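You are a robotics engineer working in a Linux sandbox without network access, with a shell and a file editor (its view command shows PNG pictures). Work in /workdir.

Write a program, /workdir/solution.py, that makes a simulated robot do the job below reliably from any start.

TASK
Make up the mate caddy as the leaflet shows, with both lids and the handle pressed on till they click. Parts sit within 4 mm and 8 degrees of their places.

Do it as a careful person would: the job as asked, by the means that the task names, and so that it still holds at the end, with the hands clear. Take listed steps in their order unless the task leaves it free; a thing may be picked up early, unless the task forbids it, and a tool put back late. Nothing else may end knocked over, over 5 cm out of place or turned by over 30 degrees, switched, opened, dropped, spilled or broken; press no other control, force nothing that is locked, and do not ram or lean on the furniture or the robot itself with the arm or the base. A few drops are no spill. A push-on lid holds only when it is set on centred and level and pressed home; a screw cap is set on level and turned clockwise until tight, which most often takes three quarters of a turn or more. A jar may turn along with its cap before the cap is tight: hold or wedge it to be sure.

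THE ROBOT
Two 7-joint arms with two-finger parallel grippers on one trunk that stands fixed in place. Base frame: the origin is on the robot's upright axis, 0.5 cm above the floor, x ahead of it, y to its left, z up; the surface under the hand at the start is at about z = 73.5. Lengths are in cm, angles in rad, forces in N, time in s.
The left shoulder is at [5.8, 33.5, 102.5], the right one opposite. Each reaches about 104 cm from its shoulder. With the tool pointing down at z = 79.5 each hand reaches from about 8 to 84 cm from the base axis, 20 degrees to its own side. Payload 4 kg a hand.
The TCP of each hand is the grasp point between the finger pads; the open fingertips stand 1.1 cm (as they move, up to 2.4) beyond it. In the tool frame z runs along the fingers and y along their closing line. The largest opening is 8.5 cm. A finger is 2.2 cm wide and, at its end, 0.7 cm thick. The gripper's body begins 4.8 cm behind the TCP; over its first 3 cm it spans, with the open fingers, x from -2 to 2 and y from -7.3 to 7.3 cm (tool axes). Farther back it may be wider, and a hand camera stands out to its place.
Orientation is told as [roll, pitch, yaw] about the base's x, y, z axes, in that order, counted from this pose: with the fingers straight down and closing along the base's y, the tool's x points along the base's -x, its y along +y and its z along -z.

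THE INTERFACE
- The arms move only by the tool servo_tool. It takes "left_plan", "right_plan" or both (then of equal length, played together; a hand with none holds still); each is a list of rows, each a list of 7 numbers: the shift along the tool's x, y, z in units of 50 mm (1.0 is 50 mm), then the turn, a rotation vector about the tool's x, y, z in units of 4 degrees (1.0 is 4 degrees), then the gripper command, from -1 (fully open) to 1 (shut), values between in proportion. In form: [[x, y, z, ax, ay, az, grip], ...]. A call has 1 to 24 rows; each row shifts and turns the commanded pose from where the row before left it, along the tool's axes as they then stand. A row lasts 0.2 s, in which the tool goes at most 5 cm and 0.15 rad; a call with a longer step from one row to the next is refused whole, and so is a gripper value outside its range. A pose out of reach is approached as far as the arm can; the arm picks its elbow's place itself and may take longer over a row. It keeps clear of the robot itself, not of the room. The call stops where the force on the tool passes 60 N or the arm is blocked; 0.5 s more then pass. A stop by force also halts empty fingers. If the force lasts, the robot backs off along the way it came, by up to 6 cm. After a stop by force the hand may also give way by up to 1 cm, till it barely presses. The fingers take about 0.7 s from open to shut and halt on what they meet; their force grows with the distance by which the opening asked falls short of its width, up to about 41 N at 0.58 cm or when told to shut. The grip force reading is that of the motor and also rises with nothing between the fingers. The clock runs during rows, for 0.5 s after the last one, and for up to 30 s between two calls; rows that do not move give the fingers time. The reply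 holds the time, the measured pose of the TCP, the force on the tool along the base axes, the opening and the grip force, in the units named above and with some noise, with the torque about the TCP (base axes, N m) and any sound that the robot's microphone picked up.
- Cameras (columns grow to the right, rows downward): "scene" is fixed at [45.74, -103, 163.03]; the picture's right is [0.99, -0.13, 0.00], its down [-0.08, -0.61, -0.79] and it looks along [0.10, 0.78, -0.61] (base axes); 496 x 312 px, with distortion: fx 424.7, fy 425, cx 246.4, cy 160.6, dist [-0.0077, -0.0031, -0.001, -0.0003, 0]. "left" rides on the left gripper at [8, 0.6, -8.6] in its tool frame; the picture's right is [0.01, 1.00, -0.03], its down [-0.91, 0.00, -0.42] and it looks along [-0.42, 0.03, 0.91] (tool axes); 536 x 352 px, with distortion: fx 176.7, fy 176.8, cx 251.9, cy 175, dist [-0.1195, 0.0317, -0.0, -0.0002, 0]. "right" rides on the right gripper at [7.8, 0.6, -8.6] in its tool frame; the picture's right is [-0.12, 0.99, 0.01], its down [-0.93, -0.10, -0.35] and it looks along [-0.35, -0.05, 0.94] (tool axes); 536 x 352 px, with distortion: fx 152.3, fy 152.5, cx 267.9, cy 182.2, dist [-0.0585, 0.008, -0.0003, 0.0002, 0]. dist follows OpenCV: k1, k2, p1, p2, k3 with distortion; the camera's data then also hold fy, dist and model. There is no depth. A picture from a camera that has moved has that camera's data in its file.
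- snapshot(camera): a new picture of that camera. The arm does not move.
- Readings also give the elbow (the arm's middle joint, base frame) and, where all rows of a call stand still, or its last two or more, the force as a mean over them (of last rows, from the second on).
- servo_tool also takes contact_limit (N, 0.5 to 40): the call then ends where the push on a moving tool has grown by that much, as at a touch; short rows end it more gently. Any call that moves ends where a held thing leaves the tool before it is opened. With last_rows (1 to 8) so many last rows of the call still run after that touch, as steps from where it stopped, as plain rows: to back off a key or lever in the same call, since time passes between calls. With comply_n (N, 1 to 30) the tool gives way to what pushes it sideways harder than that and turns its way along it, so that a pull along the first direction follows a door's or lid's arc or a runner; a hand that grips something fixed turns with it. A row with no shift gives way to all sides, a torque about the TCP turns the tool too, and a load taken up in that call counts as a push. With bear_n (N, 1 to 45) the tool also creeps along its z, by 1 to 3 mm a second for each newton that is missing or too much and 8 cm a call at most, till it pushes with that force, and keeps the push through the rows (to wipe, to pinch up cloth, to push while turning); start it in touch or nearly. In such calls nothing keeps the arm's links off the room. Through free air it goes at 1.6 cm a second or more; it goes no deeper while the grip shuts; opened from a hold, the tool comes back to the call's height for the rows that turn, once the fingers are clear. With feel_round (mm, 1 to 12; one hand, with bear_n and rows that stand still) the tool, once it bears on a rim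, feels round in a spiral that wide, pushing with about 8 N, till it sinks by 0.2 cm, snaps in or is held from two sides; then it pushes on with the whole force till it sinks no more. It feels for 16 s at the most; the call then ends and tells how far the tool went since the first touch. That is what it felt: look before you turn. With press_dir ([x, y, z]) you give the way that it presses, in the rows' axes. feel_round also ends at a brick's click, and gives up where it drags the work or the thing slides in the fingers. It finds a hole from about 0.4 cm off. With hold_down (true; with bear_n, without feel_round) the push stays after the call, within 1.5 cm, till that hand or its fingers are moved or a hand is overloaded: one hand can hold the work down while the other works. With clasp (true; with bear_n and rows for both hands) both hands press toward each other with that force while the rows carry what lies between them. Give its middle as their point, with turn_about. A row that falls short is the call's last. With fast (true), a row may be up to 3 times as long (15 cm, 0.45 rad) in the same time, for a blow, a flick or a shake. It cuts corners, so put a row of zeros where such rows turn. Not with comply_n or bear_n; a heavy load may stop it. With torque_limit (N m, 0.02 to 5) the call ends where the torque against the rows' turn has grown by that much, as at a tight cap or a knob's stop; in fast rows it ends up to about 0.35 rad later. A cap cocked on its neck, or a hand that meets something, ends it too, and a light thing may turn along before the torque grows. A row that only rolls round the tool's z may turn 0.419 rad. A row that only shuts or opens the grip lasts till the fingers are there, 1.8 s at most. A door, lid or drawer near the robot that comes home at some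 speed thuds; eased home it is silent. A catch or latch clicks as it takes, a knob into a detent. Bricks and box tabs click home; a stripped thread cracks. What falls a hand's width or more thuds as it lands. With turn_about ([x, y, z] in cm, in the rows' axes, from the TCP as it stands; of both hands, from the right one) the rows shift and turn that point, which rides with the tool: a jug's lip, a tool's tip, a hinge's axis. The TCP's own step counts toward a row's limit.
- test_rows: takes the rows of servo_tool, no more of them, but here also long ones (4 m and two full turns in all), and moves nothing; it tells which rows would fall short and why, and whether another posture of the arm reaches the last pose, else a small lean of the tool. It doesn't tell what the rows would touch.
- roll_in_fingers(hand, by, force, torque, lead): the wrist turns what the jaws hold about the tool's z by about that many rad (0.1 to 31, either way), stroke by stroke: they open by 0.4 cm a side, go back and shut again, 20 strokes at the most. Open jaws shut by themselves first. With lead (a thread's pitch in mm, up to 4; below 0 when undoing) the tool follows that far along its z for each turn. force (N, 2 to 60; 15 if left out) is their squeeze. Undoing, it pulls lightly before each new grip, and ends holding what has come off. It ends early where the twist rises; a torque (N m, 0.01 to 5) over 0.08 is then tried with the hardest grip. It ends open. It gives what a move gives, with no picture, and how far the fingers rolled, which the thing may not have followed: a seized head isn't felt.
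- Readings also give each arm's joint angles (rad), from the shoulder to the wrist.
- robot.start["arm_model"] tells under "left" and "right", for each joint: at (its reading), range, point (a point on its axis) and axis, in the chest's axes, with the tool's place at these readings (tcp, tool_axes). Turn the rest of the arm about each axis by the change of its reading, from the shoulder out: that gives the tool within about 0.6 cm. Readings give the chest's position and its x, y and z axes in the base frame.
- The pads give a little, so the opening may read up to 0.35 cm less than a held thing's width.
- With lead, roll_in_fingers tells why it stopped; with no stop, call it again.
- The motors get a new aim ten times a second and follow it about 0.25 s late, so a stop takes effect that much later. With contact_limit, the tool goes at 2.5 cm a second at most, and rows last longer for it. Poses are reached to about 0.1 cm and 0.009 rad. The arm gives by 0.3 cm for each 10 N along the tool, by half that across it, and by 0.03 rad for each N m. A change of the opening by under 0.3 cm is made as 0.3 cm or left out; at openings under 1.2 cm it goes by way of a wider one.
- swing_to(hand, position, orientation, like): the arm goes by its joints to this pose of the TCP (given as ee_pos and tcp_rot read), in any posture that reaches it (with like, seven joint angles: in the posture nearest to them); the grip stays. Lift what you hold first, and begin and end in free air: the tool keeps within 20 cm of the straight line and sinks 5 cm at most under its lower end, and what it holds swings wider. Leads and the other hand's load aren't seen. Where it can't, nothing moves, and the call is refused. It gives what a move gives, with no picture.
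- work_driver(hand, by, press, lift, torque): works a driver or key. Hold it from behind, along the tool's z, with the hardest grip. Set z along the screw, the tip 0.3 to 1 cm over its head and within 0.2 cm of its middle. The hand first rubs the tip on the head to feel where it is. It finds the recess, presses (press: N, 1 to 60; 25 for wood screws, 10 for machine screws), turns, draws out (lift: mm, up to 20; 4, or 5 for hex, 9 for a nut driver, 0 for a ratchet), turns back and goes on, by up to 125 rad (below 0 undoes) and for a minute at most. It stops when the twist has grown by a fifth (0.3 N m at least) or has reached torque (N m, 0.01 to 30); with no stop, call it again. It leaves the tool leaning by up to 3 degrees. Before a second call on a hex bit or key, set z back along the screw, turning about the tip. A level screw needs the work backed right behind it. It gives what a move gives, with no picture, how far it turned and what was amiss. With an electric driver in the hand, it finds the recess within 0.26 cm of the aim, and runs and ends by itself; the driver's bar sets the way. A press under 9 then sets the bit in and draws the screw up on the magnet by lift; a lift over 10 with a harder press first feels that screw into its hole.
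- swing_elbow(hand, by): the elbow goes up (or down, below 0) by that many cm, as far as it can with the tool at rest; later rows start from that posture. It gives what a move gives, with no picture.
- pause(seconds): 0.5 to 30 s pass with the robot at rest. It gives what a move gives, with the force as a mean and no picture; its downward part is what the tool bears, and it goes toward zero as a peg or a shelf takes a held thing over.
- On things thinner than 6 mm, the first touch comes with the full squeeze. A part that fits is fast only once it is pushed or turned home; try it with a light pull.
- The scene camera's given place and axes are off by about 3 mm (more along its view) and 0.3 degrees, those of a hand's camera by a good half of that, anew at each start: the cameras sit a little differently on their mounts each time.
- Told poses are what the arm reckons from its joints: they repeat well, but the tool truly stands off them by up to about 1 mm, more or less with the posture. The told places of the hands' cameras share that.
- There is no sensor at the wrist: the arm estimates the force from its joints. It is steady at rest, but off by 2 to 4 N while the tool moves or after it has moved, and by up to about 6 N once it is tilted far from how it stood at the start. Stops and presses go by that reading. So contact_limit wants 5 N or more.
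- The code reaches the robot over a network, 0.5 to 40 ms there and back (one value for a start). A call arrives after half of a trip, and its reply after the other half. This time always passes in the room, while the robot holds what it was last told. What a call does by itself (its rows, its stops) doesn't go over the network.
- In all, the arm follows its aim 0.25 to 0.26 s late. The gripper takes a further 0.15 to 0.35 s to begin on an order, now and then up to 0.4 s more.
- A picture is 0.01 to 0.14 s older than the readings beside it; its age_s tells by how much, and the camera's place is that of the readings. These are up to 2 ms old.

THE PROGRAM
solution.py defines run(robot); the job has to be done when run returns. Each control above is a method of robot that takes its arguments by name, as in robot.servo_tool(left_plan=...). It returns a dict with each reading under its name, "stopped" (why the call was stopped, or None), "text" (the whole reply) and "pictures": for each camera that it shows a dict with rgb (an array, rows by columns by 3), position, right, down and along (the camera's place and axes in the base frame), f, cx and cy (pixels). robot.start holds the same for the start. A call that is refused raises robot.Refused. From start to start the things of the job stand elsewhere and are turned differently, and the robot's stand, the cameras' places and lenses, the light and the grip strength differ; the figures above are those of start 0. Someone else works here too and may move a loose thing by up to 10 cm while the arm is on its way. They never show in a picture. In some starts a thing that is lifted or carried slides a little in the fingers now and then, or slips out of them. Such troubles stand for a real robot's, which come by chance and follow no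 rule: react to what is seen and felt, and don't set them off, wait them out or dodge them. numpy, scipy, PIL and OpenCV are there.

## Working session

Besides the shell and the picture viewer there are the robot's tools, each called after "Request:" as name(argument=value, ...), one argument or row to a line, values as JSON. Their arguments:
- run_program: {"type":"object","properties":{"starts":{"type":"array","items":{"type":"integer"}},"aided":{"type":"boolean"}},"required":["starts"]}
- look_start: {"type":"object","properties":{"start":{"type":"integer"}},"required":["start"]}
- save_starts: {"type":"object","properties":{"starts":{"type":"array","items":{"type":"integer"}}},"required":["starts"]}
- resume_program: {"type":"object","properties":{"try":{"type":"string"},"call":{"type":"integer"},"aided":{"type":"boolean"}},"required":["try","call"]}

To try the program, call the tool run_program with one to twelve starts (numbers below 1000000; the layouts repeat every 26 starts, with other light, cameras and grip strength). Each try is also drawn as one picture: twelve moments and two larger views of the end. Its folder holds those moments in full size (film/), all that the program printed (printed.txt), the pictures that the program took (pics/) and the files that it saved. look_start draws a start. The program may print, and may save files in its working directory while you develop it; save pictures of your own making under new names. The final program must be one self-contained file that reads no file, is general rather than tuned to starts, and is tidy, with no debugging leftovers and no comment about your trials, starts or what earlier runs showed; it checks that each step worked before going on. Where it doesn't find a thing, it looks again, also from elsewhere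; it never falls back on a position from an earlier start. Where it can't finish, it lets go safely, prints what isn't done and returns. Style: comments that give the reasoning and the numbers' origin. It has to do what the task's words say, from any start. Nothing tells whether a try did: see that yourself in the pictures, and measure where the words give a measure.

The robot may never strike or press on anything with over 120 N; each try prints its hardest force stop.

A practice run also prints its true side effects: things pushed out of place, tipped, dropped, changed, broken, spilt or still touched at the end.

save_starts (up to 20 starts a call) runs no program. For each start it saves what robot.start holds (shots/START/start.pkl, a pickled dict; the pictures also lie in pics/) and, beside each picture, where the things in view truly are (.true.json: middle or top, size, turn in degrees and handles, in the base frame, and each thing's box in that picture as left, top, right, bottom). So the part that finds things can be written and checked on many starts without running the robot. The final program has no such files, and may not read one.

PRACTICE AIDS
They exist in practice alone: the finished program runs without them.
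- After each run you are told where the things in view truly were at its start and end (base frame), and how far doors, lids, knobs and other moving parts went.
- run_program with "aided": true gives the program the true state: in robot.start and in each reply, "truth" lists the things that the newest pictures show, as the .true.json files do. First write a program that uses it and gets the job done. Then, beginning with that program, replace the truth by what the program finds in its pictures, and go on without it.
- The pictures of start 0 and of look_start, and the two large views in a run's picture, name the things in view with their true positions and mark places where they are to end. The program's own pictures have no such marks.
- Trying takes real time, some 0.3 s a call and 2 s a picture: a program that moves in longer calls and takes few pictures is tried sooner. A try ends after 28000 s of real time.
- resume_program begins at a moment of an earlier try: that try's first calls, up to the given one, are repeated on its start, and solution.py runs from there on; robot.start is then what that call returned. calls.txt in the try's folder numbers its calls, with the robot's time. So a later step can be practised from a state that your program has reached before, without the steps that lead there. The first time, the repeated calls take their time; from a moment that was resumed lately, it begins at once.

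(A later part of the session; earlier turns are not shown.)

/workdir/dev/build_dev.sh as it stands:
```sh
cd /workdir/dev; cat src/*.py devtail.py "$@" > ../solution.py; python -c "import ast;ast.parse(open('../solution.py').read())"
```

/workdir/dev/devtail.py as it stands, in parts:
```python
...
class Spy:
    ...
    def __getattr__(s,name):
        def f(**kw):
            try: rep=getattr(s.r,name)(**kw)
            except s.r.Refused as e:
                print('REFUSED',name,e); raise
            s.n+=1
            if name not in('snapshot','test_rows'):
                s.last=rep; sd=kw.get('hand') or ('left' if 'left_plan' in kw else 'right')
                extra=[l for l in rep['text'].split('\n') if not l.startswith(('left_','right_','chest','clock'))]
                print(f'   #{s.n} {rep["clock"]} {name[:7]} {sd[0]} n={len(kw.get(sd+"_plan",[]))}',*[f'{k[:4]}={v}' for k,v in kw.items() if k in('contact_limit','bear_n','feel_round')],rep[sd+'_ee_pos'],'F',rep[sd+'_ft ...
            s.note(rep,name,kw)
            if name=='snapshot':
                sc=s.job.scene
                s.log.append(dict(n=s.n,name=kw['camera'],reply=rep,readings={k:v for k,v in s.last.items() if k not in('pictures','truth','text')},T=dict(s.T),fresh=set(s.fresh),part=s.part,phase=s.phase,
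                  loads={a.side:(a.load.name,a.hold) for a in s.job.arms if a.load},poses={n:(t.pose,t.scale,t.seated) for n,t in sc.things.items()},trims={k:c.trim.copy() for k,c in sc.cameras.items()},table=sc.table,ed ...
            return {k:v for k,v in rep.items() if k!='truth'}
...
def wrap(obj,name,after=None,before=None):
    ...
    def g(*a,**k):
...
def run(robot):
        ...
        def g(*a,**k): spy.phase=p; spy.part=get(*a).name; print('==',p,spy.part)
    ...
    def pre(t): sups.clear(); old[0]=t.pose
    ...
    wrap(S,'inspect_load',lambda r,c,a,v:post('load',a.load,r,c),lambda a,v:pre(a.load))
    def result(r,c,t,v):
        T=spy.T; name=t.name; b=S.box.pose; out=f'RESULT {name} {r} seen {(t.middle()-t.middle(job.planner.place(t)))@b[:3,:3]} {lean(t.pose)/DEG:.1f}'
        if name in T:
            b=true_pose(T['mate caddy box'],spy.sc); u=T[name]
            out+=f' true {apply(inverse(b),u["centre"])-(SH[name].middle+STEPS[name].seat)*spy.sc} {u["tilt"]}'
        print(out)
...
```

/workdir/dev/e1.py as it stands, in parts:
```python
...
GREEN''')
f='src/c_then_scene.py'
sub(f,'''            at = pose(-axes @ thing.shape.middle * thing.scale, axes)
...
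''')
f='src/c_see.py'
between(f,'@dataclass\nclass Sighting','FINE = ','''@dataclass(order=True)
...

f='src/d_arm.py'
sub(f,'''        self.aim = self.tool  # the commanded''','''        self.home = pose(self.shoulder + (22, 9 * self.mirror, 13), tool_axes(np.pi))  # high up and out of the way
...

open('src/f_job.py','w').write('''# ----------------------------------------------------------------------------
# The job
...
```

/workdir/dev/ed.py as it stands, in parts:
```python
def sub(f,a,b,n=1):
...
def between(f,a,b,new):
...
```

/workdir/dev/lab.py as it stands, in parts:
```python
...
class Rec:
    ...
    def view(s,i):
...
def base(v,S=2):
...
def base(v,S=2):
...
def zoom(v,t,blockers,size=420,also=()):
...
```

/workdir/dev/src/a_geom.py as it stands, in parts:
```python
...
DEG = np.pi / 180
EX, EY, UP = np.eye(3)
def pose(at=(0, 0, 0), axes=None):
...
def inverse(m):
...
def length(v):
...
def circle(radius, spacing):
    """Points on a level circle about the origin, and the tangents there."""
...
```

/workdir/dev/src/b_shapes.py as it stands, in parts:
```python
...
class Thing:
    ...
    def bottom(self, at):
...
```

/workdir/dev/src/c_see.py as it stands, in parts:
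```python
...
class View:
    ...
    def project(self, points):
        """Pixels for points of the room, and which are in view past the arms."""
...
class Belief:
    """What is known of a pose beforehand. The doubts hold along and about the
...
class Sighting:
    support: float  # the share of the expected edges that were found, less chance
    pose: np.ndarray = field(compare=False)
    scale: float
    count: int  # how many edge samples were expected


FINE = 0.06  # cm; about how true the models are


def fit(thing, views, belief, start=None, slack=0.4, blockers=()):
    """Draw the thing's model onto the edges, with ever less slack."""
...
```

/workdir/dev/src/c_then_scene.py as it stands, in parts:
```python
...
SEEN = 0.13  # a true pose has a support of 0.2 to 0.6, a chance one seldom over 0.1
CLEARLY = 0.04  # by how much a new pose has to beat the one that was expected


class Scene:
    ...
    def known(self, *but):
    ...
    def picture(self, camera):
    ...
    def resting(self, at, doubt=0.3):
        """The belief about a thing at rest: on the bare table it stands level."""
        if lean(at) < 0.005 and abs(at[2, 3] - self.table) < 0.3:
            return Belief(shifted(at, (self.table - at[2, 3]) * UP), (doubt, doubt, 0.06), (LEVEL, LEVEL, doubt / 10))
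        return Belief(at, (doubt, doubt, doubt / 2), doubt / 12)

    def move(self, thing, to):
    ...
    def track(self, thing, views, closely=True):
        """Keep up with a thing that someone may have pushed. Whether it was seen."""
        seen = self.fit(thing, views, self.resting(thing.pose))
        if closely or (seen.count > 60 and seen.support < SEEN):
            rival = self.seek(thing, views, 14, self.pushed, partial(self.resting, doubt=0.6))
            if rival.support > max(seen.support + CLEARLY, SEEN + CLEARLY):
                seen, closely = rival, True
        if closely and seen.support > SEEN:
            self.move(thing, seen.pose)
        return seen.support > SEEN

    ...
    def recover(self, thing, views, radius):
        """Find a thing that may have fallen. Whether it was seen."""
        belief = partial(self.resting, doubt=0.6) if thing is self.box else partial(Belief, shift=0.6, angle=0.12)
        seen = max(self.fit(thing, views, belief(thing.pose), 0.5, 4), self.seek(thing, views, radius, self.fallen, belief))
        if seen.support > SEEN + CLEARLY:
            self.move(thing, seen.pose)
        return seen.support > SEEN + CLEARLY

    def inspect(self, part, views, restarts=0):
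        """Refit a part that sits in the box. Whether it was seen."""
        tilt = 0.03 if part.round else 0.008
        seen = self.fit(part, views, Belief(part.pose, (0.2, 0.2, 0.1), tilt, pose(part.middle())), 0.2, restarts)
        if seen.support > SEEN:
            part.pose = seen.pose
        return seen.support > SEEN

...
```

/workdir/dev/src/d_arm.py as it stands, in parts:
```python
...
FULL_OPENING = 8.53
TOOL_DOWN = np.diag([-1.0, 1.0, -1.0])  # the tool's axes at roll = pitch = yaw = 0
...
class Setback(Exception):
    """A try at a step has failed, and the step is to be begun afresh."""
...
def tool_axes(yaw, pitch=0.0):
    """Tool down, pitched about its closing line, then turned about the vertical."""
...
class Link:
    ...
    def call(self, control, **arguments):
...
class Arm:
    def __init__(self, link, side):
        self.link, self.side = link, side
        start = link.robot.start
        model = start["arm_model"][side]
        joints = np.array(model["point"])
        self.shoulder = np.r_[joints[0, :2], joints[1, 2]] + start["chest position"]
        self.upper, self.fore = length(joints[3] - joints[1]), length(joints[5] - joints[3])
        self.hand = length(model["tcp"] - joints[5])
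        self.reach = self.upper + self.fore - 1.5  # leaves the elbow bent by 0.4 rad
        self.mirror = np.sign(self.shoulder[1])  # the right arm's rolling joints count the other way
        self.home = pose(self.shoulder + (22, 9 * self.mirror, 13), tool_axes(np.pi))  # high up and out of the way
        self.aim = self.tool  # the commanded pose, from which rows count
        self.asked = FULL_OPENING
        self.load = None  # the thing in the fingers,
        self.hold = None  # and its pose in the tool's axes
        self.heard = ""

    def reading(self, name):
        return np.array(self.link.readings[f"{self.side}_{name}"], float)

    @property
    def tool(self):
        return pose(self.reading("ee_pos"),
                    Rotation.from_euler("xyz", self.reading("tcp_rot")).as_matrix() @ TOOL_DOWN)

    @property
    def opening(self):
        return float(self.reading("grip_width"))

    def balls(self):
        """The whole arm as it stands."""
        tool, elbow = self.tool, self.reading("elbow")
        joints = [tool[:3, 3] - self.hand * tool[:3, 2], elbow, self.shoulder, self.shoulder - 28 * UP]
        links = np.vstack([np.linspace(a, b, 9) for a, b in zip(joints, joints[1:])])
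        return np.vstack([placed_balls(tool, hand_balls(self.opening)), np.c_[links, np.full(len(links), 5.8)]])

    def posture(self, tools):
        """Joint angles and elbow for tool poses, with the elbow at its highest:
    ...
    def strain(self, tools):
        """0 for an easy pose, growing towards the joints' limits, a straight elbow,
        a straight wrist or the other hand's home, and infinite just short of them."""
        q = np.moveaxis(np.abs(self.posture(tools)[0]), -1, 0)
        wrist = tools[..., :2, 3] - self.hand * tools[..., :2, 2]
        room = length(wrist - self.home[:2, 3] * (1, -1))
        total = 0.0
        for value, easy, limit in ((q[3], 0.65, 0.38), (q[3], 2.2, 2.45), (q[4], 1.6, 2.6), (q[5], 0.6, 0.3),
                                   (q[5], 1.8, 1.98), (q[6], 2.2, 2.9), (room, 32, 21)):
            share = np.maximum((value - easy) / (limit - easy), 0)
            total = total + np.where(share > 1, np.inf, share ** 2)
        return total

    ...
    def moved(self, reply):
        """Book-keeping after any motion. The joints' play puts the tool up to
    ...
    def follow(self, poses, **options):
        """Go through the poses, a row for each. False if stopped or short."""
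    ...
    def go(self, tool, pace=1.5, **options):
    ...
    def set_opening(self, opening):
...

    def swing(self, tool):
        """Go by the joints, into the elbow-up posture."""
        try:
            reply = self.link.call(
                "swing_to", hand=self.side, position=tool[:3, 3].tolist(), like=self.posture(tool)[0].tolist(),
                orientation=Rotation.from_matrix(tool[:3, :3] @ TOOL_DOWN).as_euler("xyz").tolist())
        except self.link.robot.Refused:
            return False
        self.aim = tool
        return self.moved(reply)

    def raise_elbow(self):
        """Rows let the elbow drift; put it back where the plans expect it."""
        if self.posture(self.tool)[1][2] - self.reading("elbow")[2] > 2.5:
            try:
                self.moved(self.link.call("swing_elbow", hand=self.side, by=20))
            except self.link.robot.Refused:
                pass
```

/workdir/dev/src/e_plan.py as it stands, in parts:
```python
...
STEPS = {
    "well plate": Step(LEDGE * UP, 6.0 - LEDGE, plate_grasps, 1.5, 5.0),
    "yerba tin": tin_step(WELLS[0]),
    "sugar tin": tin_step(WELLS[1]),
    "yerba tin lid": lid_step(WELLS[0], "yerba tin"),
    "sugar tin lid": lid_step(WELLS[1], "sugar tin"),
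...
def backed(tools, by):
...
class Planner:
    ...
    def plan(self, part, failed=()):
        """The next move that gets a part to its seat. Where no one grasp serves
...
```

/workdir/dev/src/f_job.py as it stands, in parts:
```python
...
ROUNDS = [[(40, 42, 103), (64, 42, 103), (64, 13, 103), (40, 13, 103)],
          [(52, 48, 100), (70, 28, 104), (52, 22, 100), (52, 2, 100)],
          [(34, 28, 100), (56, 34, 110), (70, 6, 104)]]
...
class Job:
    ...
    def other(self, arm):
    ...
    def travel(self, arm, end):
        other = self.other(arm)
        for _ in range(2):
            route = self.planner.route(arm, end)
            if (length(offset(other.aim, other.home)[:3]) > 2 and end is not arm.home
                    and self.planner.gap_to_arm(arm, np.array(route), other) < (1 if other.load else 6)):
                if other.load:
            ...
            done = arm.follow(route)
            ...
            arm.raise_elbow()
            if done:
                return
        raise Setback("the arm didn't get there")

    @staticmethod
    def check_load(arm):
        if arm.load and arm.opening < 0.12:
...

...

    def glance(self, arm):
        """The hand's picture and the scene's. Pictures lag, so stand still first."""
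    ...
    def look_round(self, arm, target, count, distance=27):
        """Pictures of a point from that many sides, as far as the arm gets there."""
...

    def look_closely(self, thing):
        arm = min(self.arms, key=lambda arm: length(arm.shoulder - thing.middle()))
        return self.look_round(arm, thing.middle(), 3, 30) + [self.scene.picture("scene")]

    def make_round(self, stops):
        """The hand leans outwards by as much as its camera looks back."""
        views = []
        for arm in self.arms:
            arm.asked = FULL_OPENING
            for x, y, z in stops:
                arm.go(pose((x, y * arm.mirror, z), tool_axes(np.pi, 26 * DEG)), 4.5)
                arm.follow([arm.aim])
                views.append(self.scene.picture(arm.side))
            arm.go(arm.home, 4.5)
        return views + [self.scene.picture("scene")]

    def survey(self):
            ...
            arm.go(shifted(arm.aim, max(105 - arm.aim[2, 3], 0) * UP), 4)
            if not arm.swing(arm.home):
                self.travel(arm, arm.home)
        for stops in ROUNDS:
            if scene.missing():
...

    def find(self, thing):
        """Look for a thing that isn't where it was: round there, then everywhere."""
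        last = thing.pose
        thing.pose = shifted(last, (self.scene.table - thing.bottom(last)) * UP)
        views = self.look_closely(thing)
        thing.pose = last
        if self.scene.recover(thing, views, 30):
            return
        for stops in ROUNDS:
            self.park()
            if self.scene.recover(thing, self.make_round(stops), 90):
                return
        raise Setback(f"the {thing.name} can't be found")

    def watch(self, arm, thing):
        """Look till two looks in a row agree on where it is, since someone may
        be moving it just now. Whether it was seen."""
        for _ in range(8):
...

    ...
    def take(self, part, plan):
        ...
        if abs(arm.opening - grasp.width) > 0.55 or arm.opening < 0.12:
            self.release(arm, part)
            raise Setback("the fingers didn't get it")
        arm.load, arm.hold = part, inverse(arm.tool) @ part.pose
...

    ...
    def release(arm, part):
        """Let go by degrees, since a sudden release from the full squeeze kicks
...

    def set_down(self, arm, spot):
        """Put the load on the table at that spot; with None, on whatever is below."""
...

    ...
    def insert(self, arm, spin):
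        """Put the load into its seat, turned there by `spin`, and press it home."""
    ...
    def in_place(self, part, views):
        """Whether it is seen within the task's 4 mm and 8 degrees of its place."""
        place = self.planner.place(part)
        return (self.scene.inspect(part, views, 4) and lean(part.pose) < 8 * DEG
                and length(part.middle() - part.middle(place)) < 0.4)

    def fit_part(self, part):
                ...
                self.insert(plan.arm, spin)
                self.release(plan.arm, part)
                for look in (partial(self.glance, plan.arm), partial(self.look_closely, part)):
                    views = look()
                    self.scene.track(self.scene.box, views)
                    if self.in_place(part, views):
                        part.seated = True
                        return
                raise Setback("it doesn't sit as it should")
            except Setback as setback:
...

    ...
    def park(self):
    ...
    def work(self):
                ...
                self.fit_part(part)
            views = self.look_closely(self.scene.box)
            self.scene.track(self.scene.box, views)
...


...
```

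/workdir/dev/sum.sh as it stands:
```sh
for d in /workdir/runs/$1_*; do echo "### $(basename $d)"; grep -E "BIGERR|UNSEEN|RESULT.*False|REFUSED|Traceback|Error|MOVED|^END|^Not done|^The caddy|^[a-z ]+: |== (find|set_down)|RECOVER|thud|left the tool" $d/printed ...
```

```bash
cd /workdir; sed 's/left joints allow[^|]*//; s/right joints allow[^|]*//' runs/019_start8/printed.txt | awk '/PLAN bombilla/,/RESULT bombilla/' | cut -c1-260 | head -70;  grep '#81 ' runs/019_start8/printed.txt
```

```text
PLAN bombilla right [0.0, 0.0] lean 0 0 cost 0.01 final True  cpu 0.2
== take bombilla
   #320 394.9 servo_t r n=14 [60.65, -34.17, 103.42] F [0.8, -0.7, -0.9] w 2.99 q [2.6, -0.8, 1.9, 1.1, 0.8, 1.7, 0.8] 
   #321 397.5 swing_e r n=0 [60.64, -34.24, 103.46] F [-0.5, -1.3, 0.6] w 2.99 q [2.6, -0.8, 2.0, 1.1, 0.7, 1.6, 0.9] right hand out of reach, approached as far as the arm can: row 1
   #322 399.0 servo_t r n=1 [60.64, -34.24, 103.46] F [-0.6, -1.5, 0.7] w 2.99 q [2.6, -0.8, 2.0, 1.1, 0.7, 1.6, 0.9] 
      track [115] bombilla: 0.27(227)/0.19 d 0.05 err [-0.06  0.01  0.  ] lean 0.3/0 cpu 0.2
   #325 400.7 servo_t r n=4 [60.68, -34.11, 95.54] F [-0.1, 0.4, -1.5] w 2.99 q [2.6, -0.8, 2.1, 1.3, 0.7, 1.4, 0.8] 
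   #326 402.5 swing_e r n=0 [60.71, -34.15, 95.59] F [0.0, -0.3, -0.2] w 2.99 q [2.8, -0.7, 2.6, 1.3, 0.3, 1.3, 1.1] right hand out of reach, approached as far as the arm can: row 1
   #327 403.2 servo_t r n=1 [60.71, -34.15, 95.58] F [0.0, -0.2, -0.2] w 2.99 q [2.8, -0.7, 2.6, 1.3, 0.3, 1.3, 1.1] 
      track [117] bombilla: 0.33(248)/0.22 d 0.06 err [-0.04  0.04 -0.  ] lean 0.4/0 cpu 0.2
   #330 404.3 servo_t r n=1 [60.73, -34.09, 94.62] F [-0.5, -0.4, 0.1] w 2.99 q [2.8, -0.7, 2.6, 1.3, 0.3, 1.3, 1.1] 
   #331 407.6 servo_t r n=14 cont=7 [60.73, -34.08, 87.61] F [-0.3, 0.1, 0.2] w 2.99 q [2.7, -0.8, 2.5, 1.4, 0.5, 1.1, 1.0] 
   #332 408.3 servo_t r n=1 [60.73, -34.11, 87.63] F [-0.2, 0.0, 0.1] w 2.99 q [2.7, -0.8, 2.5, 1.4, 0.5, 1.1, 1.0] 
      track [119] bombilla: 0.35(197)/0.35 d 0.06 err [-0.05  0.05 -0.05] lean 0.8/0 cpu 0.2
   #335 409.7 servo_t r n=1 [60.73, -34.11, 87.64] F [-0.1, 0.1, 0.2] w 1.51 q [2.7, -0.8, 2.5, 1.4, 0.5, 1.1, 1.0] 
   #336 410.9 servo_t r n=1 [60.73, -34.11, 87.64] F [0.0, 0.1, 0.3] w 1.21 q [2.7, -0.8, 2.5, 1.4, 0.5, 1.1, 1.0] 
   #337 413.0 servo_t r n=8 [60.68, -34.16, 92.6] F [-0.9, -0.7, -0.9] w 1.21 q [2.7, -0.7, 2.5, 1.3, 0.5, 1.2, 1.0] 
   #338 413.7 servo_t r n=1 [60.69, -34.16, 92.59] F [-0.9, -0.5, -0.9] w 1.21 q [2.7, -0.7, 2.5, 1.3, 0.5, 1.2, 1.0] 
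      load [121] bombilla: 0.35(191)/0.36 d 0.08 err [-0.    0.12  0.  ] lean 0.6/0 cpu 0.2
== insert bombilla
   #341 418.4 servo_t l n=18 [28.07, 42.07, 115.6] F [0.2, 1.1, -0.5] w 5.64 q [-0.0, -0.2, 0.3, 1.7, 0.1, 1.7, 0.3] 
   #342 421.9 servo_t r n=15 [54.64, -5.34, 92.71] F [0.8, -0.9, 0.6] w 1.21 q [3.1, -1.2, 1.5, 1.3, 1.2, 1.7, 0.6] right hand out of reach, approached as far as the arm can: row 13 (row 13: joint 1 at its end (1 is at the shoulder); short by 3.1 cm and 0.052 
   #343 423.0 swing_e r n=0 [54.65, -5.34, 92.76] F [0.6, -2.0, -1.1] w 1.21 q [3.1, -1.1, 1.7, 1.3, 1.1, 1.6, 0.7] right hand out of reach, approached as far as the arm can: row 1
   #344 423.8 servo_t r n=4 [54.62, -5.21, 92.71] F [1.3, -2.0, 0.1] w 1.21 q [3.1, -1.1, 1.7, 1.3, 1.1, 1.6, 0.7] right hand out of reach, approached as far as the arm can: row 1 (row 1: joint 1 at its end (1 is at the shoulder); short by 1.8 cm and 0.035 rad
   #345 424.6 swing_e r n=0 [54.63, -5.17, 92.76] F [0.1, -2.0, -0.5] w 1.21 q [3.1, -1.1, 1.7, 1.3, 1.1, 1.6, 0.7] right hand out of reach, approached as far as the arm can: row 1
bombilla: the arm didn't get there
== set_down bombilla
   #346 429.9 servo_t r n=22 cont=6 [54.69, -5.12, 86.55] F [0.3, 0.3, 0.6] w 1.21 q [3.1, -1.2, 1.7, 1.4, 1.2, 1.5, 0.6] | stopped in row 22 (right hand): TOUCH
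   #347 431.1 servo_t r n=1 [54.69, -5.12, 86.55] F [0.5, 0.3, 0.4] w 1.21 q [3.1, -1.2, 1.7, 1.4, 1.2, 1.5, 0.6] 
   #348 432.5 servo_t r n=1 [54.69, -5.12, 86.55] F [1.0, 0.4, -0.3] w 1.21 q [3.1, -1.2, 1.7, 1.4, 1.2, 1.5, 0.6] 
   #349 433.8 servo_t r n=1 [54.68, -5.11, 86.55] F [1.8, -0.2, 0.3] w 1.51 q [3.1, -1.2, 1.7, 1.4, 1.2, 1.5, 0.6] 
   #350 434.9 servo_t r n=1 [54.68, -5.11, 86.55] F [1.9, -0.2, 0.4] w 2.19 q [3.1, -1.2, 1.7, 1.4, 1.2, 1.5, 0.6] 
   #351 437.1 servo_t r n=8 [54.79, -5.26, 94.63] F [0.3, 0.9, 0.0] w 2.19 q [3.1, -1.1, 1.6, 1.3, 1.1, 1.6, 0.7] 
== find bombilla
   #352 438.4 servo_t r n=5 [54.63, -5.32, 95.01] F [-0.3, -0.1, -2.3] w 8.52 q [3.1, -1.1, 1.6, 1.3, 1.2, 1.7, 0.7] right hand out of reach, approached as far as the arm can: row 1 (row 1: joint 1 at its end (1 is at the shoulder); short by 1.3 cm and 0.0 rad
   #353 439.4 swing_e r n=0 [54.63, -5.34, 95.03] F [-0.6, 0.1, -1.0] w 8.52 q [3.1, -1.1, 1.7, 1.3, 1.1, 1.6, 0.7] right hand out of reach, approached as far as the arm can: row 1
   #354 440.4 servo_t r n=5 [54.73, -5.45, 96.67] F [-1.0, 0.5, -2.0] w 8.52 q [3.1, -1.1, 1.6, 1.2, 1.1, 1.7, 0.7] right hand out of reach, approached as far as the arm can: row 2 (row 2: joint 1 at its end (1 is at the shoulder); short by 1.8 cm and 0.087 ra
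   #355 441.3 swing_e r n=0 [54.82, -5.46, 96.69] F [-0.5, 0.5, -2.1] w 8.52 q [3.1, -1.1, 1.6, 1.2, 1.1, 1.7, 0.7] right hand out of reach, approached as far as the arm can: row 1
   #356 442.0 servo_t r n=5 [54.82, -5.5, 96.7] F [0.2, -0.5, -1.3] w 8.52 q [3.1, -1.1, 1.6, 1.2, 1.1, 1.6, 0.7] right hand out of reach, approached as far as the arm can: row 1 (row 1: joint 1 at its end (1 is at the shoulder); short by 0.7 cm and 0.07 rad) 
   #357 442.8 swing_e r n=0 [54.83, -5.49, 96.73] F [0.3, -0.7, -1.3] w 8.52 q [3.1, -1.1, 1.6, 1.2, 1.1, 1.6, 0.7] right hand out of reach, approached as far as the arm can: row 1
   #358 443.6 servo_t r n=4 [54.8, -5.5, 96.82] F [0.2, -0.6, -0.8] w 8.52 q [3.1, -1.1, 1.6, 1.2, 1.1, 1.6, 0.7] right hand out of reach, approached as far as the arm can: row 1 (row 1: joint 1 at its end (1 is at the shoulder); short by 1.7 cm and 0.087 rad)
   #359 444.4 swing_e r n=0 [54.8, -5.51, 96.82] F [0.3, -0.7, -0.7] w 8.52 q [3.1, -1.1, 1.6, 1.2, 1.1, 1.6, 0.7] right hand out of reach, approached as far as the arm can: row 1
   #360 445.1 servo_t r n=4 [54.8, -5.51, 96.94] F [-1.1, -1.9, 1.1] w 8.52 q [3.1, -1.0, 1.6, 1.2, 1.1, 1.6, 0.7] right hand out of reach, approached as far as the arm can: row 1 (row 1: joint 1 at its end (1 is at the shoulder); short by 1.7 cm and 0.087 rad
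   #361 445.9 swing_e r n=0 [54.8, -5.5, 96.93] F [-1.1, -1.9, 1.1] w 8.52 q [3.1, -1.0, 1.6, 1.2, 1.1, 1.6, 0.7] right hand out of reach, approached as far as the arm can: row 1
   #362 446.6 servo_t r n=4 [54.77, -5.6, 97.03] F [1.1, -1.7, 1.1] w 8.52 q [3.1, -1.0, 1.6, 1.2, 1.1, 1.6, 0.7] right hand out of reach, approached as far as the arm can: row 1 (row 1: joint 1 at its end (1 is at the shoulder); short by 1.7 cm and 0.087 rad)
   #363 447.5 swing_e r n=0 [54.77, -5.6, 97.02] F [1.1, -2.0, 1.2] w 8.52 q [3.1, -1.0, 1.6, 1.2, 1.1, 1.6, 0.7] right hand out of reach, approached as far as the arm can: row 1
      RECOVER [122] bombilla: 0.00(0)/0.20 d 29.79 err [-14.69  20.67  -0.72] lean 85.9/0 BIGERR cpu 0.3
PLAN bombilla left [1.0, 0.35] lean 66 20 cost 5.87 final True  cpu 0.2
== take bombilla
   #365 452.3 servo_t l n=18 [48.42, 27.89, 93.92] F [-0.5, 1.1, -3.3] w 2.52 q [-0.2, 1.0, 0.1, 1.2, -0.7, 2.0, -0.5] 
   #366 453.0 servo_t l n=1 [48.45, 27.89, 93.96] F [-0.5, 1.6, -3.2] w 2.52 q [-0.2, 1.0, 0.1, 1.2, -0.7, 2.0, -0.5] 
      track [124] bombilla: 0.14(213)/0.08 d 0.18 err [-14.63  20.65  -0.68] lean 85.5/0 BIGERR cpu 0.2
   #369 454.9 servo_t l n=5 [48.5, 27.92, 85.91] F [-0.6, 2.2, -1.8] w 2.52 q [-0.3, 1.1, 0.1, 1.2, -0.7, 1.8, -0.5] 
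   #370 455.6 servo_t l n=1 [48.49, 27.92, 85.94] F [-0.6, 2.1, -1.5] w 2.52 q [-0.3, 1.1, 0.1, 1.2, -0.7, 1.8, -0.5] 
      track [126] bombilla: 0.18(147)/0.17 d 0.08 err [-14.67  20.68  -0.7 ] lean 85.5/0 BIGERR cpu 0.2
   #373 456.8 servo_t l n=1 [47.96, 27.16, 85.66] F [-1.6, 1.6, -1.5] w 2.52 q [-0.3, 1.1, 0.1, 1.2, -0.7, 1.8, -0.5] 
   #374 460.3 servo_t l n=15 cont=7 [44.35, 21.85, 82.75] F [-1.5, 1.7, -2.0] w 2.52 q [-0.2, 1.1, 0.0, 1.4, -0.7, 1.6, -0.4] 
   #375 461.0 servo_t l n=1 [44.37, 21.87, 82.77] F [-1.4, 1.6, -2.1] w 2.52 q [-0.2, 1.1, 0.0, 1.4, -0.7, 1.6, -0.4] 
      track [128] bombilla: 0.15(174)/0.17 d 0.12 err [-14.65  20.64  -0.68] lean 85.4/0 BIGERR cpu 0.2
   #378 462.5 servo_t l n=1 [44.36, 21.88, 82.76] F [-1.4, 1.6, -2.0] w 1.04 q [-0.2, 1.1, 0.0, 1.4, -0.7, 1.6, -0.4] 
   #379 463.6 servo_t l n=1 [44.36, 21.88, 82.76] F [-1.6, 1.6, -2.1] w 0.0 q [-0.2, 1.1, 0.0, 1.4, -0.7, 1.6, -0.4] 
   #380 464.8 servo_t l n=1 [44.36, 21.88, 82.76] F [-1.5, 1.7, -2.1] w 0.41 q [-0.2, 1.1, 0.0, 1.4, -0.7, 1.6, -0.4] 
   #381 465.9 servo_t l n=1 [44.36, 21.88, 82.76] F [-1.3, 1.7, -2.0] w 1.0 q [-0.2, 1.1, 0.0, 1.4, -0.7, 1.6, -0.4] 
   #382 468.0 servo_t l n=8 [48.51, 27.82, 86.07] F [-0.2, 0.9, -2.3] w 1.0 q [-0.3, 1.1, 0.0, 1.2, -0.6, 1.8, -0.5] 
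bombilla: the fingers didn't get it
== find bombilla
   #383 472.4 servo_t r n=19 [28.08, -41.98, 115.61] F [0.9, -1.0, -2.1] w 8.52 q [1.4, -0.6, 0.8, 1.7, 0.5, 1.9, -0.5] 
   #384 475.2 swing_e r n=0 [28.18, -42.0, 115.62] F [1.2, -0.6, 0.3] w 8.52 q [0.3, -0.2, 0.5, 1.7, 0.1, 1.7, 0.2] right hand out of reach, approached as far as the arm can: row 1
   #385 480.3 servo_t l n=23 [34.78, 12.99, 96.26] F [0.2, 3.6, -0.2] w 8.52 q [0.6, 0.2, -0.3, 1.9, 0.4, 1.0, -0.5] 
   #386 481.0 servo_t l n=1 [34.79, 13.0, 96.3] F [0.2, 3.6, -0.2] w 8.52 q [0.6, 0.2, -0.3, 1.9, 0.4, 1.0, -0.5] 
   #81 148.8 servo_t l n=13 [62.17, 19.65, 84.41] F [-1.3, 0.9, -0.3] w 0.0 q [0.5, 0.8, 0.4, 1.3, -0.4, 1.1, -0.5] left joints allow a turn about the tool's z of: [4.363, -2.967] | stopped in row 8 (left hand): the held thing left the tool; the commanded pose is now the measured one
```

```bash
cd /workdir/dev; cat > t9.py <<'E'
from lab import *
ims=[]
for st in (16,8,17,28):
    r=Rec(f'019_start{st}'); e=r.L[20]; a=r.arms[0]
    E=e['edges']; g=np.mgrid[10:130:1.,-100:100:1.].reshape(2,-1).T; ins=(g@E[:,:2].T+E[:,2]).max(1)<0
    print(st,g[ins].min(0),g[ins].max(0),a.upper,a.fore,a.hand,a.shoulder)
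    v=r.view(9); im=base(v,1)
    for y in range(-100,161,20):
        p,ok=v.project(np.array([(x,y,0.) for x in range(-60,120,4)]))
        for q in p: cv2.circle(im,tuple(q.astype(int).tolist()),1,(0,255,0) if y!=100 else (255,255,0),-1)
    ims.append(im)
cv2.imwrite('/tmp/a.png',np.vstack([np.hstack(ims[:2]),np.hstack(ims[2:])]))
for p in [(28,42,115.5),(28,58,102),(30,58,100),(30,60,102),(26,62,100),(32,56,100)]:
    print(p,a.posture(pose(p,tool_axes(np.pi)))[0],a.posture(pose(p,tool_axes(np.pi/2)))[0][6],a.posture(pose(p,tool_axes(0)))[0][6])
for st in ROUNDS:
  for p in st: print(p,a.posture(pose(p,tool_axes(np.pi,26*DEG)))[0])
E
export OMP_NUM_THREADS=1 OPENBLAS_NUM_THREADS=1; python t9.py
```

```text
16 [ 21. -75.] [123.  67.] 42.07886524135365 31.4435828111238 30.950021001608388 [  5.99  33.   102.5 ]
8 [ 21. -71.] [118.  67.] 42.07249101253692 31.442278861431145 30.950016155084633 [  6.    33.01 102.48]
17 [ 21. -81.] [115.  67.] 42.07591591397625 31.438648189767957 30.950014539576554 [  5.99  32.99 102.48]
28 [ 28. -76.] [123.  64.] 42.07860976790939 31.44592501422084 30.95000161550884 [  6.    33.02 102.47]
(28, 42, 115.5) [-0.39 -0.18 -0.    1.67  0.    1.65  0.39] 1.9583360358830624 -2.7540529445016277
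(28, 58, 102) [-0.85  0.09  0.    1.85  0.    1.2   0.85] 2.419540869953817 -2.2928481104308727
(30, 58, 100) [-0.81  0.14  0.    1.86  0.    1.14  0.81] 2.376199987497441 -2.3361889928872492
(30, 60, 102) [-0.84  0.16  0.    1.77  0.    1.21  0.84] 2.4145823445699537 -2.2978066358147364
(26, 62, 100) [-0.97  0.16  0.    1.84 -0.    1.14  0.97] 2.5375208487825645 -2.1748681316021257
(32, 56, 100) [-0.72  0.15  0.    1.86  0.    1.14  0.72] 2.294614627501786 -2.417774352882904
(40, 42, 103) [-0.41 -0.15 -0.    2.15 -0.27  0.73  0.58]
(64, 42, 103) [-0.2   0.38  0.    1.53 -0.12  0.78  0.27]
(64, 13, 103) [ 0.42  0.46  0.    1.41  0.24  0.86 -0.54]
(40, 13, 103) [ 0.78  0.01  0.    2.02  0.43  0.83 -1.02]
(52, 48, 100) [-0.43  0.2   0.    1.89 -0.31  0.65  0.64]
(70, 28, 104) [ 0.1   0.5   0.    1.31  0.06  0.88 -0.13]
(52, 22, 100) [ 0.33  0.17  0.    1.94  0.25  0.62 -0.5 ]
(52, 2, 100) [ 0.76  0.4   0.    1.61  0.42  0.84 -1.  ]
(34, 28, 100) [ 0.33 -0.3  -0.    2.36  0.24  0.66 -0.49]
(56, 34, 110) [-0.03  0.13  0.    1.64 -0.01  0.91  0.03]
(70, 6, 104) [ 0.49  0.67  0.    1.02  0.24  1.06 -0.57]
```

View /tmp/a.png

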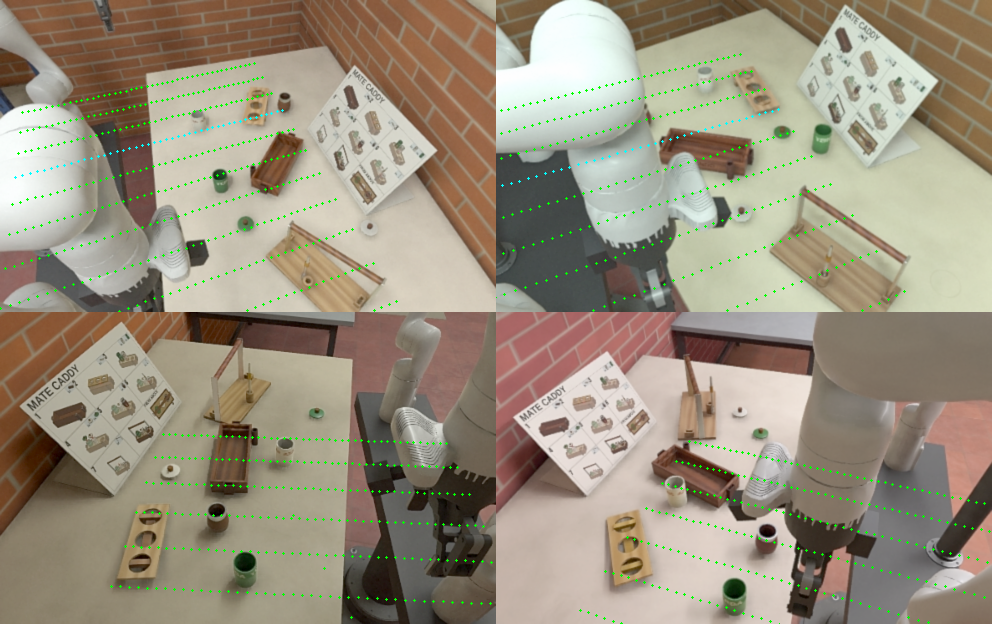

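```bash
cd /workdir/dev; cat >> lab.py <<'E'

def scene_at(r,i):
    e=r.L[i]; S=Scene(r.link,r.arms); S.cameras=r.cams
    for k,t in e['trims'].items(): r.cams[k].trim=t.copy()
    for n,(p,sc,se) in e['poses'].items(): t=S.things[n]; t.pose,t.scale,t.seated=p,sc,se
    S.table,S.edges,S.rest.pose=e['table'],e['edges'],e['rest']
    r.link.readings=e['readings']
    for a in r.arms:
        a.aim=a.tool; a.load=None
        if a.side in e['loads']: a.load,a.hold=S.things[e['loads'][a.side][0]],e['loads'][a.side][1]
    return S
E
cat > v3.py <<'E'
from lab import *
# usage: run name idx...
r=Rec(sys.argv[1]); ims=[]
for i in map(int,sys.argv[3:]):
    S=scene_at(r,i); v=r.view(i); t=S.things[sys.argv[2]]
    ims.append(zoom(v,t,S.known(S.rest)))
while len(ims)%3: ims.append(ims[0]*0)
cv2.imwrite('/tmp/a.png',np.vstack([np.hstack(ims[k:k+3]) for k in range(0,len(ims),3)]))
E
export OMP_NUM_THREADS=1 OPENBLAS_NUM_THREADS=1; python v3.py 019_start17 bombilla 102 103 104 106 108 110;  grep -E "bombilla" ../runs/019_start17/printed.txt | cut -c1-150
```

```text
   stock bombilla err [ 0.01 -0.04 -0.12] lean 0.4/0
PLAN bombilla right [0.0, 0.0] lean 0 0 cost 0.02 final True  cpu 0.2
== take bombilla
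      track [103] bombilla: 0.17(246)/0.22 d 0.96 err [-0.32  0.25 -0.26] lean 3.6/0 BIGERR cpu 0.2
      track [105] bombilla: 0.17(226)/0.23 d 0.24 err [-0.33  0.35 -0.15] lean 3.6/0 BIGERR cpu 0.2
      track [107] bombilla: 0.22(238)/0.19 d 0.20 err [-0.29  0.26 -0.19] lean 4.3/0 BIGERR cpu 0.2
      track [109] bombilla: 0.22(194)/0.23 d 0.20 err [-0.23  0.2  -0.24] lean 5.0/0 BIGERR cpu 0.2
      load [111] bombilla: 0.17(198)/0.25 d 0.86 err [-0.02  0.01  0.01] lean 2.0/2 cpu 0.2
== insert bombilla
      load [113] bombilla: 0.30(193)/0.30 d 0.12 err [ 0.01 -0.03 -0.05] lean 0.3/0 cpu 0.2
      load [115] bombilla: 0.31(192)/0.33 d 0.09 err [ 0.02 -0.1  -0.05] lean 0.2/0 cpu 0.2
      insp [117] bombilla: 0.27(221) d 0.25 err [ 0.05 -0.22 -0.12] lean 0.8/0 cpu 0.1
RESULT bombilla True seen [0.06 0.07 0.01] 0.8 true [-0.09  0.04 -0.02] 0
      MOVED bombilla [52.7, -16.5, 82.2] -28.0 0 -> [52.3, -16.5, 82.2] -28.0 0
      insp [135] bombilla: 0.29(424) d 0.20 err [ 0.06 -0.16 -0.1 ] lean 0.4/0 cpu 0.1
RESULT bombilla True seen [ 0.02 -0.02  0.04] 0.4 true [-0.1  -0.06 -0.02] 0
```

View /tmp/a.png

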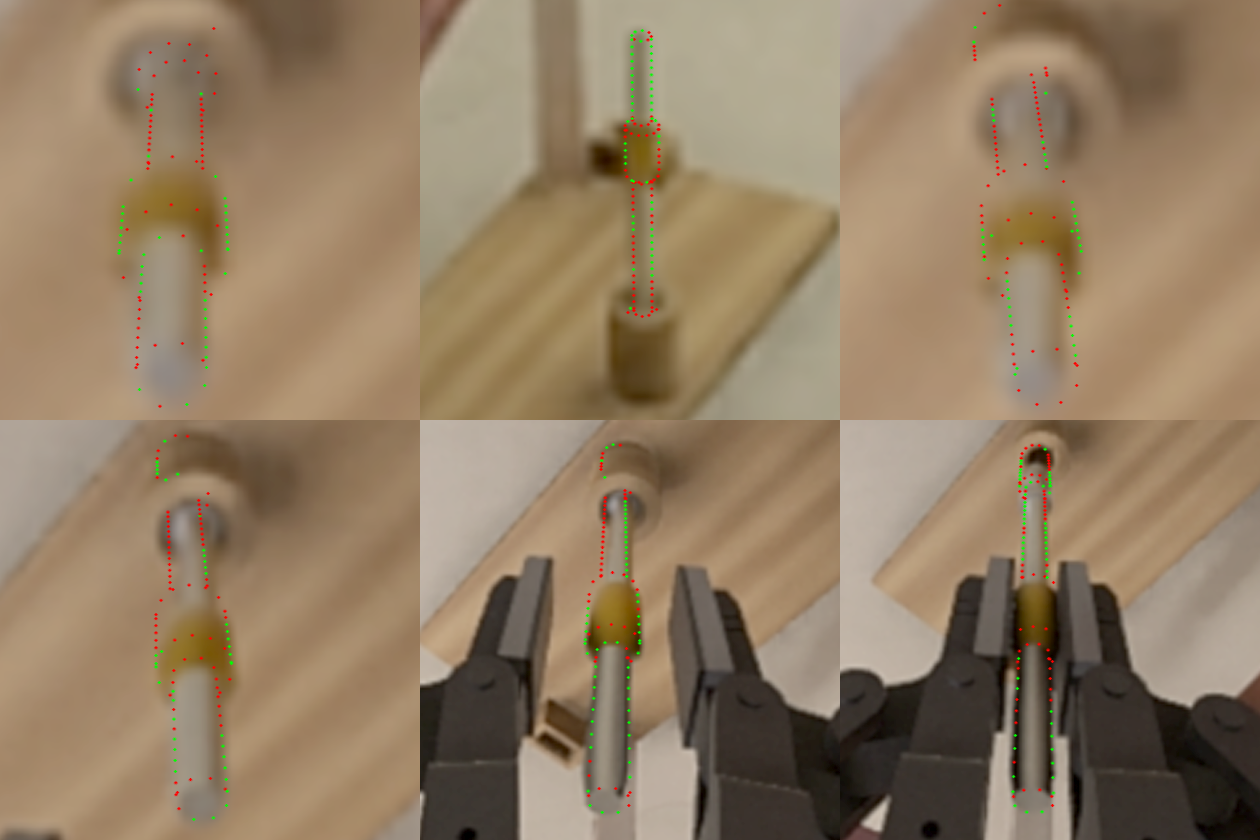

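```bash
cd /workdir/dev; cat > /tmp/e.py <<'E'
import sys; sys.path.insert(0,'/workdir/dev')
from ed import *
sub('src/c_see.py','''    count: int  # how many edge samples were expected
''','''    count: int  # how many edge samples were expected

    def beats(self, other):
        """Whether it is the better one by more than chance."""
        return self.support > other.support + max(0.03, (self.count + 25) ** -0.5)
''')
f='src/c_then_scene.py'
sub(f,'''CLEARLY = 0.04  # by how much a new pose has to beat the one that was expected
''','''FOUND = 0.17  # what a pose needs that wasn't expected
''')
sub(f,'return Belief(at, (doubt, doubt, doubt / 2), doubt / 12)','return Belief(at, (doubt, doubt, doubt / 3), (0.015, 0.015, doubt / 10))')
sub(f,'if rival.support > max(seen.support + CLEARLY, SEEN + CLEARLY):','if rival.beats(seen) and rival.support > FOUND:')
sub(f,'seen.support > SEEN + CLEARLY','seen.support > FOUND',2)
between(f,'    def inspect(self','', '''    def inspect(self, part, views):
        """Refit a part that sits in the box. Whether it was seen."""
        tilt, middle = 0.03 if part.round else 0.008, pose(part.middle())
        seen = self.fit(part, views, Belief(part.pose, (0.2, 0.2, 0.03), tilt, middle), 0.15)
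        rival = self.fit(part, views, Belief(part.pose, 0.3, tilt, middle), 0.3, 6)
        if rival.beats(seen):
            seen = rival
        if seen.support > SEEN:
            part.pose = seen.pose
        return seen.support > SEEN

    def inspect_load(self, arm, views):
        """See how the part sits in the fingers: as it did, or has it slid? Along
        the closing line it can't. Whether it was seen."""
        part, pinch_point = arm.load, arm.tool @ pose(1.2 * UP)
        seen = self.fit(part, views, Belief(part.pose, (0.15, 0.06, 0.12), 0.02, pinch_point), 0.15)
        slid = self.fit(part, views, Belief(part.pose, (0.8, 0.08, 0.8), (0.05, 0.1, 0.05), pinch_point), 0.5, 12)
        if slid.beats(seen):
            seen = slid
        if seen.support > SEEN:
            part.pose, arm.hold = seen.pose, inverse(arm.tool) @ seen.pose
        return seen.support > SEEN

    def clings(self, part, arm, views):
        """Whether a part that was let go has come along on a finger."""
        left, carried = (self.fit(part, views, Belief(at, 0.5, 0.05), 0.5, 4) for at in (part.pose, arm.tool @ arm.hold))
        return carried.beats(left) and carried.support > FOUND


''')
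f='src/d_arm.py'
sub(f,'self.home = pose(self.shoulder + (22, 9 * self.mirror, 13), tool_axes(np.pi))  # high up and out of the way','self.home = pose(self.shoulder + (17, 32 * self.mirror, -1), tool_axes(np.pi))  # out to the side')
sub(f,'''        """0 for an easy pose, growing towards the joints' limits, a straight elbow,
        a straight wrist or the other hand's home, and infinite just short of them."""''','''        """0 for an easy pose, growing towards the joints' limits, a straight shoulder,
        elbow or wrist, or the other hand's home, and infinite just short of them."""''')
sub(f,'''((q[3], 0.65, 0.38), (q[3], 2.2, 2.45), (q[4], 1.6, 2.6), (q[5], 0.6, 0.3),
                                   (q[5], 1.8, 1.98), (q[6], 2.2, 2.9), (room, 32, 21)):''','''((q[1], 0.15, -0.03), (q[3], 0.65, 0.38), (q[3], 2.2, 2.45), (abs(q[4]), 1.6, 2.6),
                                   (q[5], 0.6, 0.3), (q[5], 1.8, 1.98), (abs(q[6]), 2.2, 2.9), (room, 32, 21)):''')
sub(f,'q = np.moveaxis(np.abs(self.posture(tools)[0]), -1, 0)','q = np.moveaxis(self.posture(tools)[0], -1, 0)')
sub(f,'''    def balls(self):
''','''    @property
    def twisted(self):
        """Whether the elbow has gone round behind the shoulder, which uses up the first joint's range."""
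        return abs(self.reading("joint angles")[2]) > np.pi / 2

    def balls(self):
''')
f='src/f_job.py'
sub(f,'''        for _ in range(2):
            route =''','''        for _ in range(3):
            route =''')
sub(f,'''            if done:
                return
        raise Setback("the arm didn't get there")
''','''            if arm.twisted and not arm.load and end is not arm.home:
                self.travel(arm, arm.home)
            elif done:
                if end is arm.home:
                    arm.swing(end)
                return
        raise Setback("the arm didn't get there")
''')
sub(f,'''        arm = min(self.arms, key=lambda arm: length(arm.shoulder - thing.middle()))
        return self.look_round(arm, thing.middle(), 3, 30) + [self.scene.picture("scene")]
''','''        views = []
        for arm in sorted(self.arms, key=lambda arm: length(arm.shoulder - spot)):
            views += self.look_round(arm, spot, 3 - len(views), 30)
        return views + [self.scene.picture("scene")]
''')
sub(f,'def look_closely(self, thing):','def look_closely(self, spot):')
sub(f,'''        """The hand leans outwards by as much as its camera looks back."""
        views = []
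        for arm in self.arms:
            arm.asked = FULL_OPENING
            for x, y, z in stops:
                arm.go(pose((x, y * arm.mirror, z), tool_axes(np.pi, 26 * DEG)), 4.5)
                arm.follow([arm.aim])
                views.append(self.scene.picture(arm.side))
            arm.go(arm.home, 4.5)
''','''        """From home and back. The hand leans outwards by as much as its camera looks back."""
        views = []
        for arm in self.arms:
            for x, y, z in stops:
                arm.swing(pose((x, y * arm.mirror, z), tool_axes(np.pi, 26 * DEG)))
                arm.set_opening(FULL_OPENING)
                views.append(self.scene.picture(arm.side))
            arm.swing(arm.home)
''')
sub(f,'''            if not arm.swing(arm.home):
                self.travel(arm, arm.home)
''','''            arm.swing(arm.home)
''')
between(f,'    def find(self','    def watch(','''    def find(self, thing):
        """Look for a thing that isn't where it was: round there, then everywhere.
        What is made out from afar has to stand up to a close look."""
        scene, last = self.scene, thing.pose
        below = thing.middle() + (scene.table - thing.bottom(last)) * UP
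        for stops in (None, *ROUNDS):
            if stops:
                self.park()
            views = self.make_round(stops) if stops else self.look_closely(below)
            if scene.recover(thing, views, 90 if stops else 30):
                close = not stops and len(views) > 2 and length(thing.middle() - below) < 10
                if close or scene.recover(thing, self.look_closely(thing.middle()), 12):
                    return
            scene.move(thing, last)
        raise Setback(f"the {thing.name} can't be found")

''')
between(f,'    @staticmethod\n    def release(','    def set_down(','''    def release(self, arm):
        """Let go by degrees, since a sudden release from the full squeeze kicks
        a light thing aside, and draw the fingers off. If the part comes along,
        put it back and open wider. Gives the pictures from after that."""
        part, width, down = arm.load, arm.opening, arm.aim
        arm.load = None
        for extra in (-0.33, 0.0, 0.35):
            if width + extra > 0.3:
                arm.set_opening(width + extra)
        for extra in (1.0, 2.5, 5.5):
            if extra > 1:
                arm.go(down, 0.4, contact_limit=7)
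            arm.set_opening(width + extra)
            arm.go(backed(down, STEPS[part.name].stand_off), 1.0)
            views = self.glance(arm)
            if not self.scene.clings(part, arm, views):
                break
        return views

''')
sub(f,'''            self.release(arm, part)
            raise Setback("the fingers didn't get it")''','''            arm.set_opening(max(arm.opening, grasp.width) + 1)
            arm.go(backed(tool, step.stand_off), 1.0)
            raise Setback("the fingers didn't get it")''')
sub(f,'        self.release(arm, part)\n','        self.release(arm)\n')
sub(f,'''                self.release(plan.arm, part)
                for look in (partial(self.glance, plan.arm), partial(self.look_closely, part)):
                    views = look()
                    self.scene.track(self.scene.box, views)
                    if self.in_place(part, views):
                        part.seated = True
                        return
''','''                for look in (partial(self.release, plan.arm), partial(self.look_closely, part.middle())):
                    views = look()
                    self.scene.track(self.scene.box, views)
                    if self.in_place(part, views):
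                        part.seated = True
                        return
''')
sub(f,'self.scene.inspect(part, views, 4)','self.scene.inspect(part, views)')
sub(f,'self.look_closely(self.scene.box)','self.look_closely(self.scene.box.middle() + 4 * UP)')
between('src/d_arm.py','    def swing(','    def raise_elbow','''    def swing(self, tool):
        """Go by the joints, into the elbow-up posture; only high above the table."""
        try:
            reply = self.link.call(
                "swing_to", hand=self.side, position=tool[:3, 3].tolist(), like=self.posture(tool)[0].tolist(),
                orientation=Rotation.from_matrix(tool[:3, :3] @ TOOL_DOWN).as_euler("xyz").tolist())
        except self.link.robot.Refused:
            self.go(tool, 4.0)
        else:
            self.aim = tool
            self.moved(reply)

''')
sub('src/d_arm.py','''            try:
                self.moved(self.link.call("swing_elbow", hand=self.side, by=20))
            except self.link.robot.Refused:
                pass
''','''            with suppress(self.link.robot.Refused):
                self.moved(self.link.call("swing_elbow", hand=self.side, by=20))
''')
sub('devtail.py',"if not l.startswith(('left_','right_','chest','clock'))]","if not l.startswith(('left_','right_','chest','clock','left joints allow','right joints allow'))]")
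sub('devtail.py',"    def result(r","    wrap(S,'clings',lambda r,c,t,*a:print('      CLINGS' if r else '      free',f'{sups[0].support:.2f}/{sups[1].support:.2f}'),lambda t,*a:pre(t))\n    def result(r")
sub('sum.sh','BIGERR|','BIGERR|CLINGS|blocked|')
E
python /tmp/e.py; cat > sum.py <<'E'
import sys,glob,re
for d in sorted(glob.glob(f'/workdir/runs/{sys.argv[1]}_*')):
    L=open(d+'/printed.txt').read().split('\n'); out=[]; cur=None; tries={}
    worst=(0,'')
    for l in L:
        if l.startswith('== insert'): cur=l[10:]
        if 'cont=8' in l: tries[cur]=tries.get(cur,0)+1
        if 'MOVED' in l:
            a,b=[eval(x) for x in re.findall(r'\[[^\]]*\]',l)]
            if max(abs(x-y) for x,y in zip(a,b))>.8: out.append(l)
        elif re.search(r'BIGERR|CLINGS|UNSEEN|RESULT.*False|REFUSED|Traceback|Error|^Not done|^[a-z][a-z ]+: |^gave|^the |== set_down|RECOVER|MEDDLE',l) and not ('side [' in l and 'd 0.00' in l and 'BIGERR' not in l): out.append(l)
        elif re.search('thud|left the tool|blocked|passe',l): out.append(l[:28]+' … '+l[l.rindex(']')+1:])
    R={}
    for l in L:
        if l.startswith('RESULT') and 'true [' in l:
            v=[float(x) for x in l.split('true [')[1].split(']')[0].split()]; R[l[7:].split(' True')[0].split(' False')[0]]=round(sum(x*x for x in v)**.5,2)
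    print('###',d.split('/')[-1],[l for l in L if l.startswith(('END','The caddy'))],{k:v for k,v in tries.items() if v>1},{k:v for k,v in R.items() if v>.26})
    n=int(sys.argv[2]) if len(sys.argv)>2 else 12
    for l in out[:n]: print('  ',re.sub(' +',' ',l)[:150])
    if len(out)>n: print('   ...',len(out))
E
cat > t10.py <<'E'
from lab import *
for d in sorted(glob.glob('/workdir/runs/019_*')):
    r=Rec(d); n=len(r.L); S=scene_at(r,n-1); V=[r.view(i) for i in range(n-4,n)]; T=r.L[-1]['T']
    S.track(S.box,V)
    for k in STEPS:
        t=S.things[k]; ok=S.inspect(t,V); e=t.middle()-T[k]['centre']
        if not ok or length(e)>.17: print(d[-8:],k,ok,e)
E
export OMP_NUM_THREADS=1 OPENBLAS_NUM_THREADS=1; python t10.py; sh build_dev.sh
```

```text
_start16 well plate True [0.06 0.07 0.16]
_start16 sugar tin True [-0.22  0.09  0.03]
_start17 yerba tin True [ 0.06 -0.01 -0.2 ]
_start17 bombilla True [ 0.06 -0.16 -0.12]
_start28 yerba tin True [-0.18  0.32  0.31]
_start28 mate gourd True [-0.01  0.1  -0.19]
```

```bash
cd /workdir/dev; export OMP_NUM_THREADS=1 OPENBLAS_NUM_THREADS=1; python v3.py 019_start28 "yerba tin" 130 131 132
```

```text
(no output)
```

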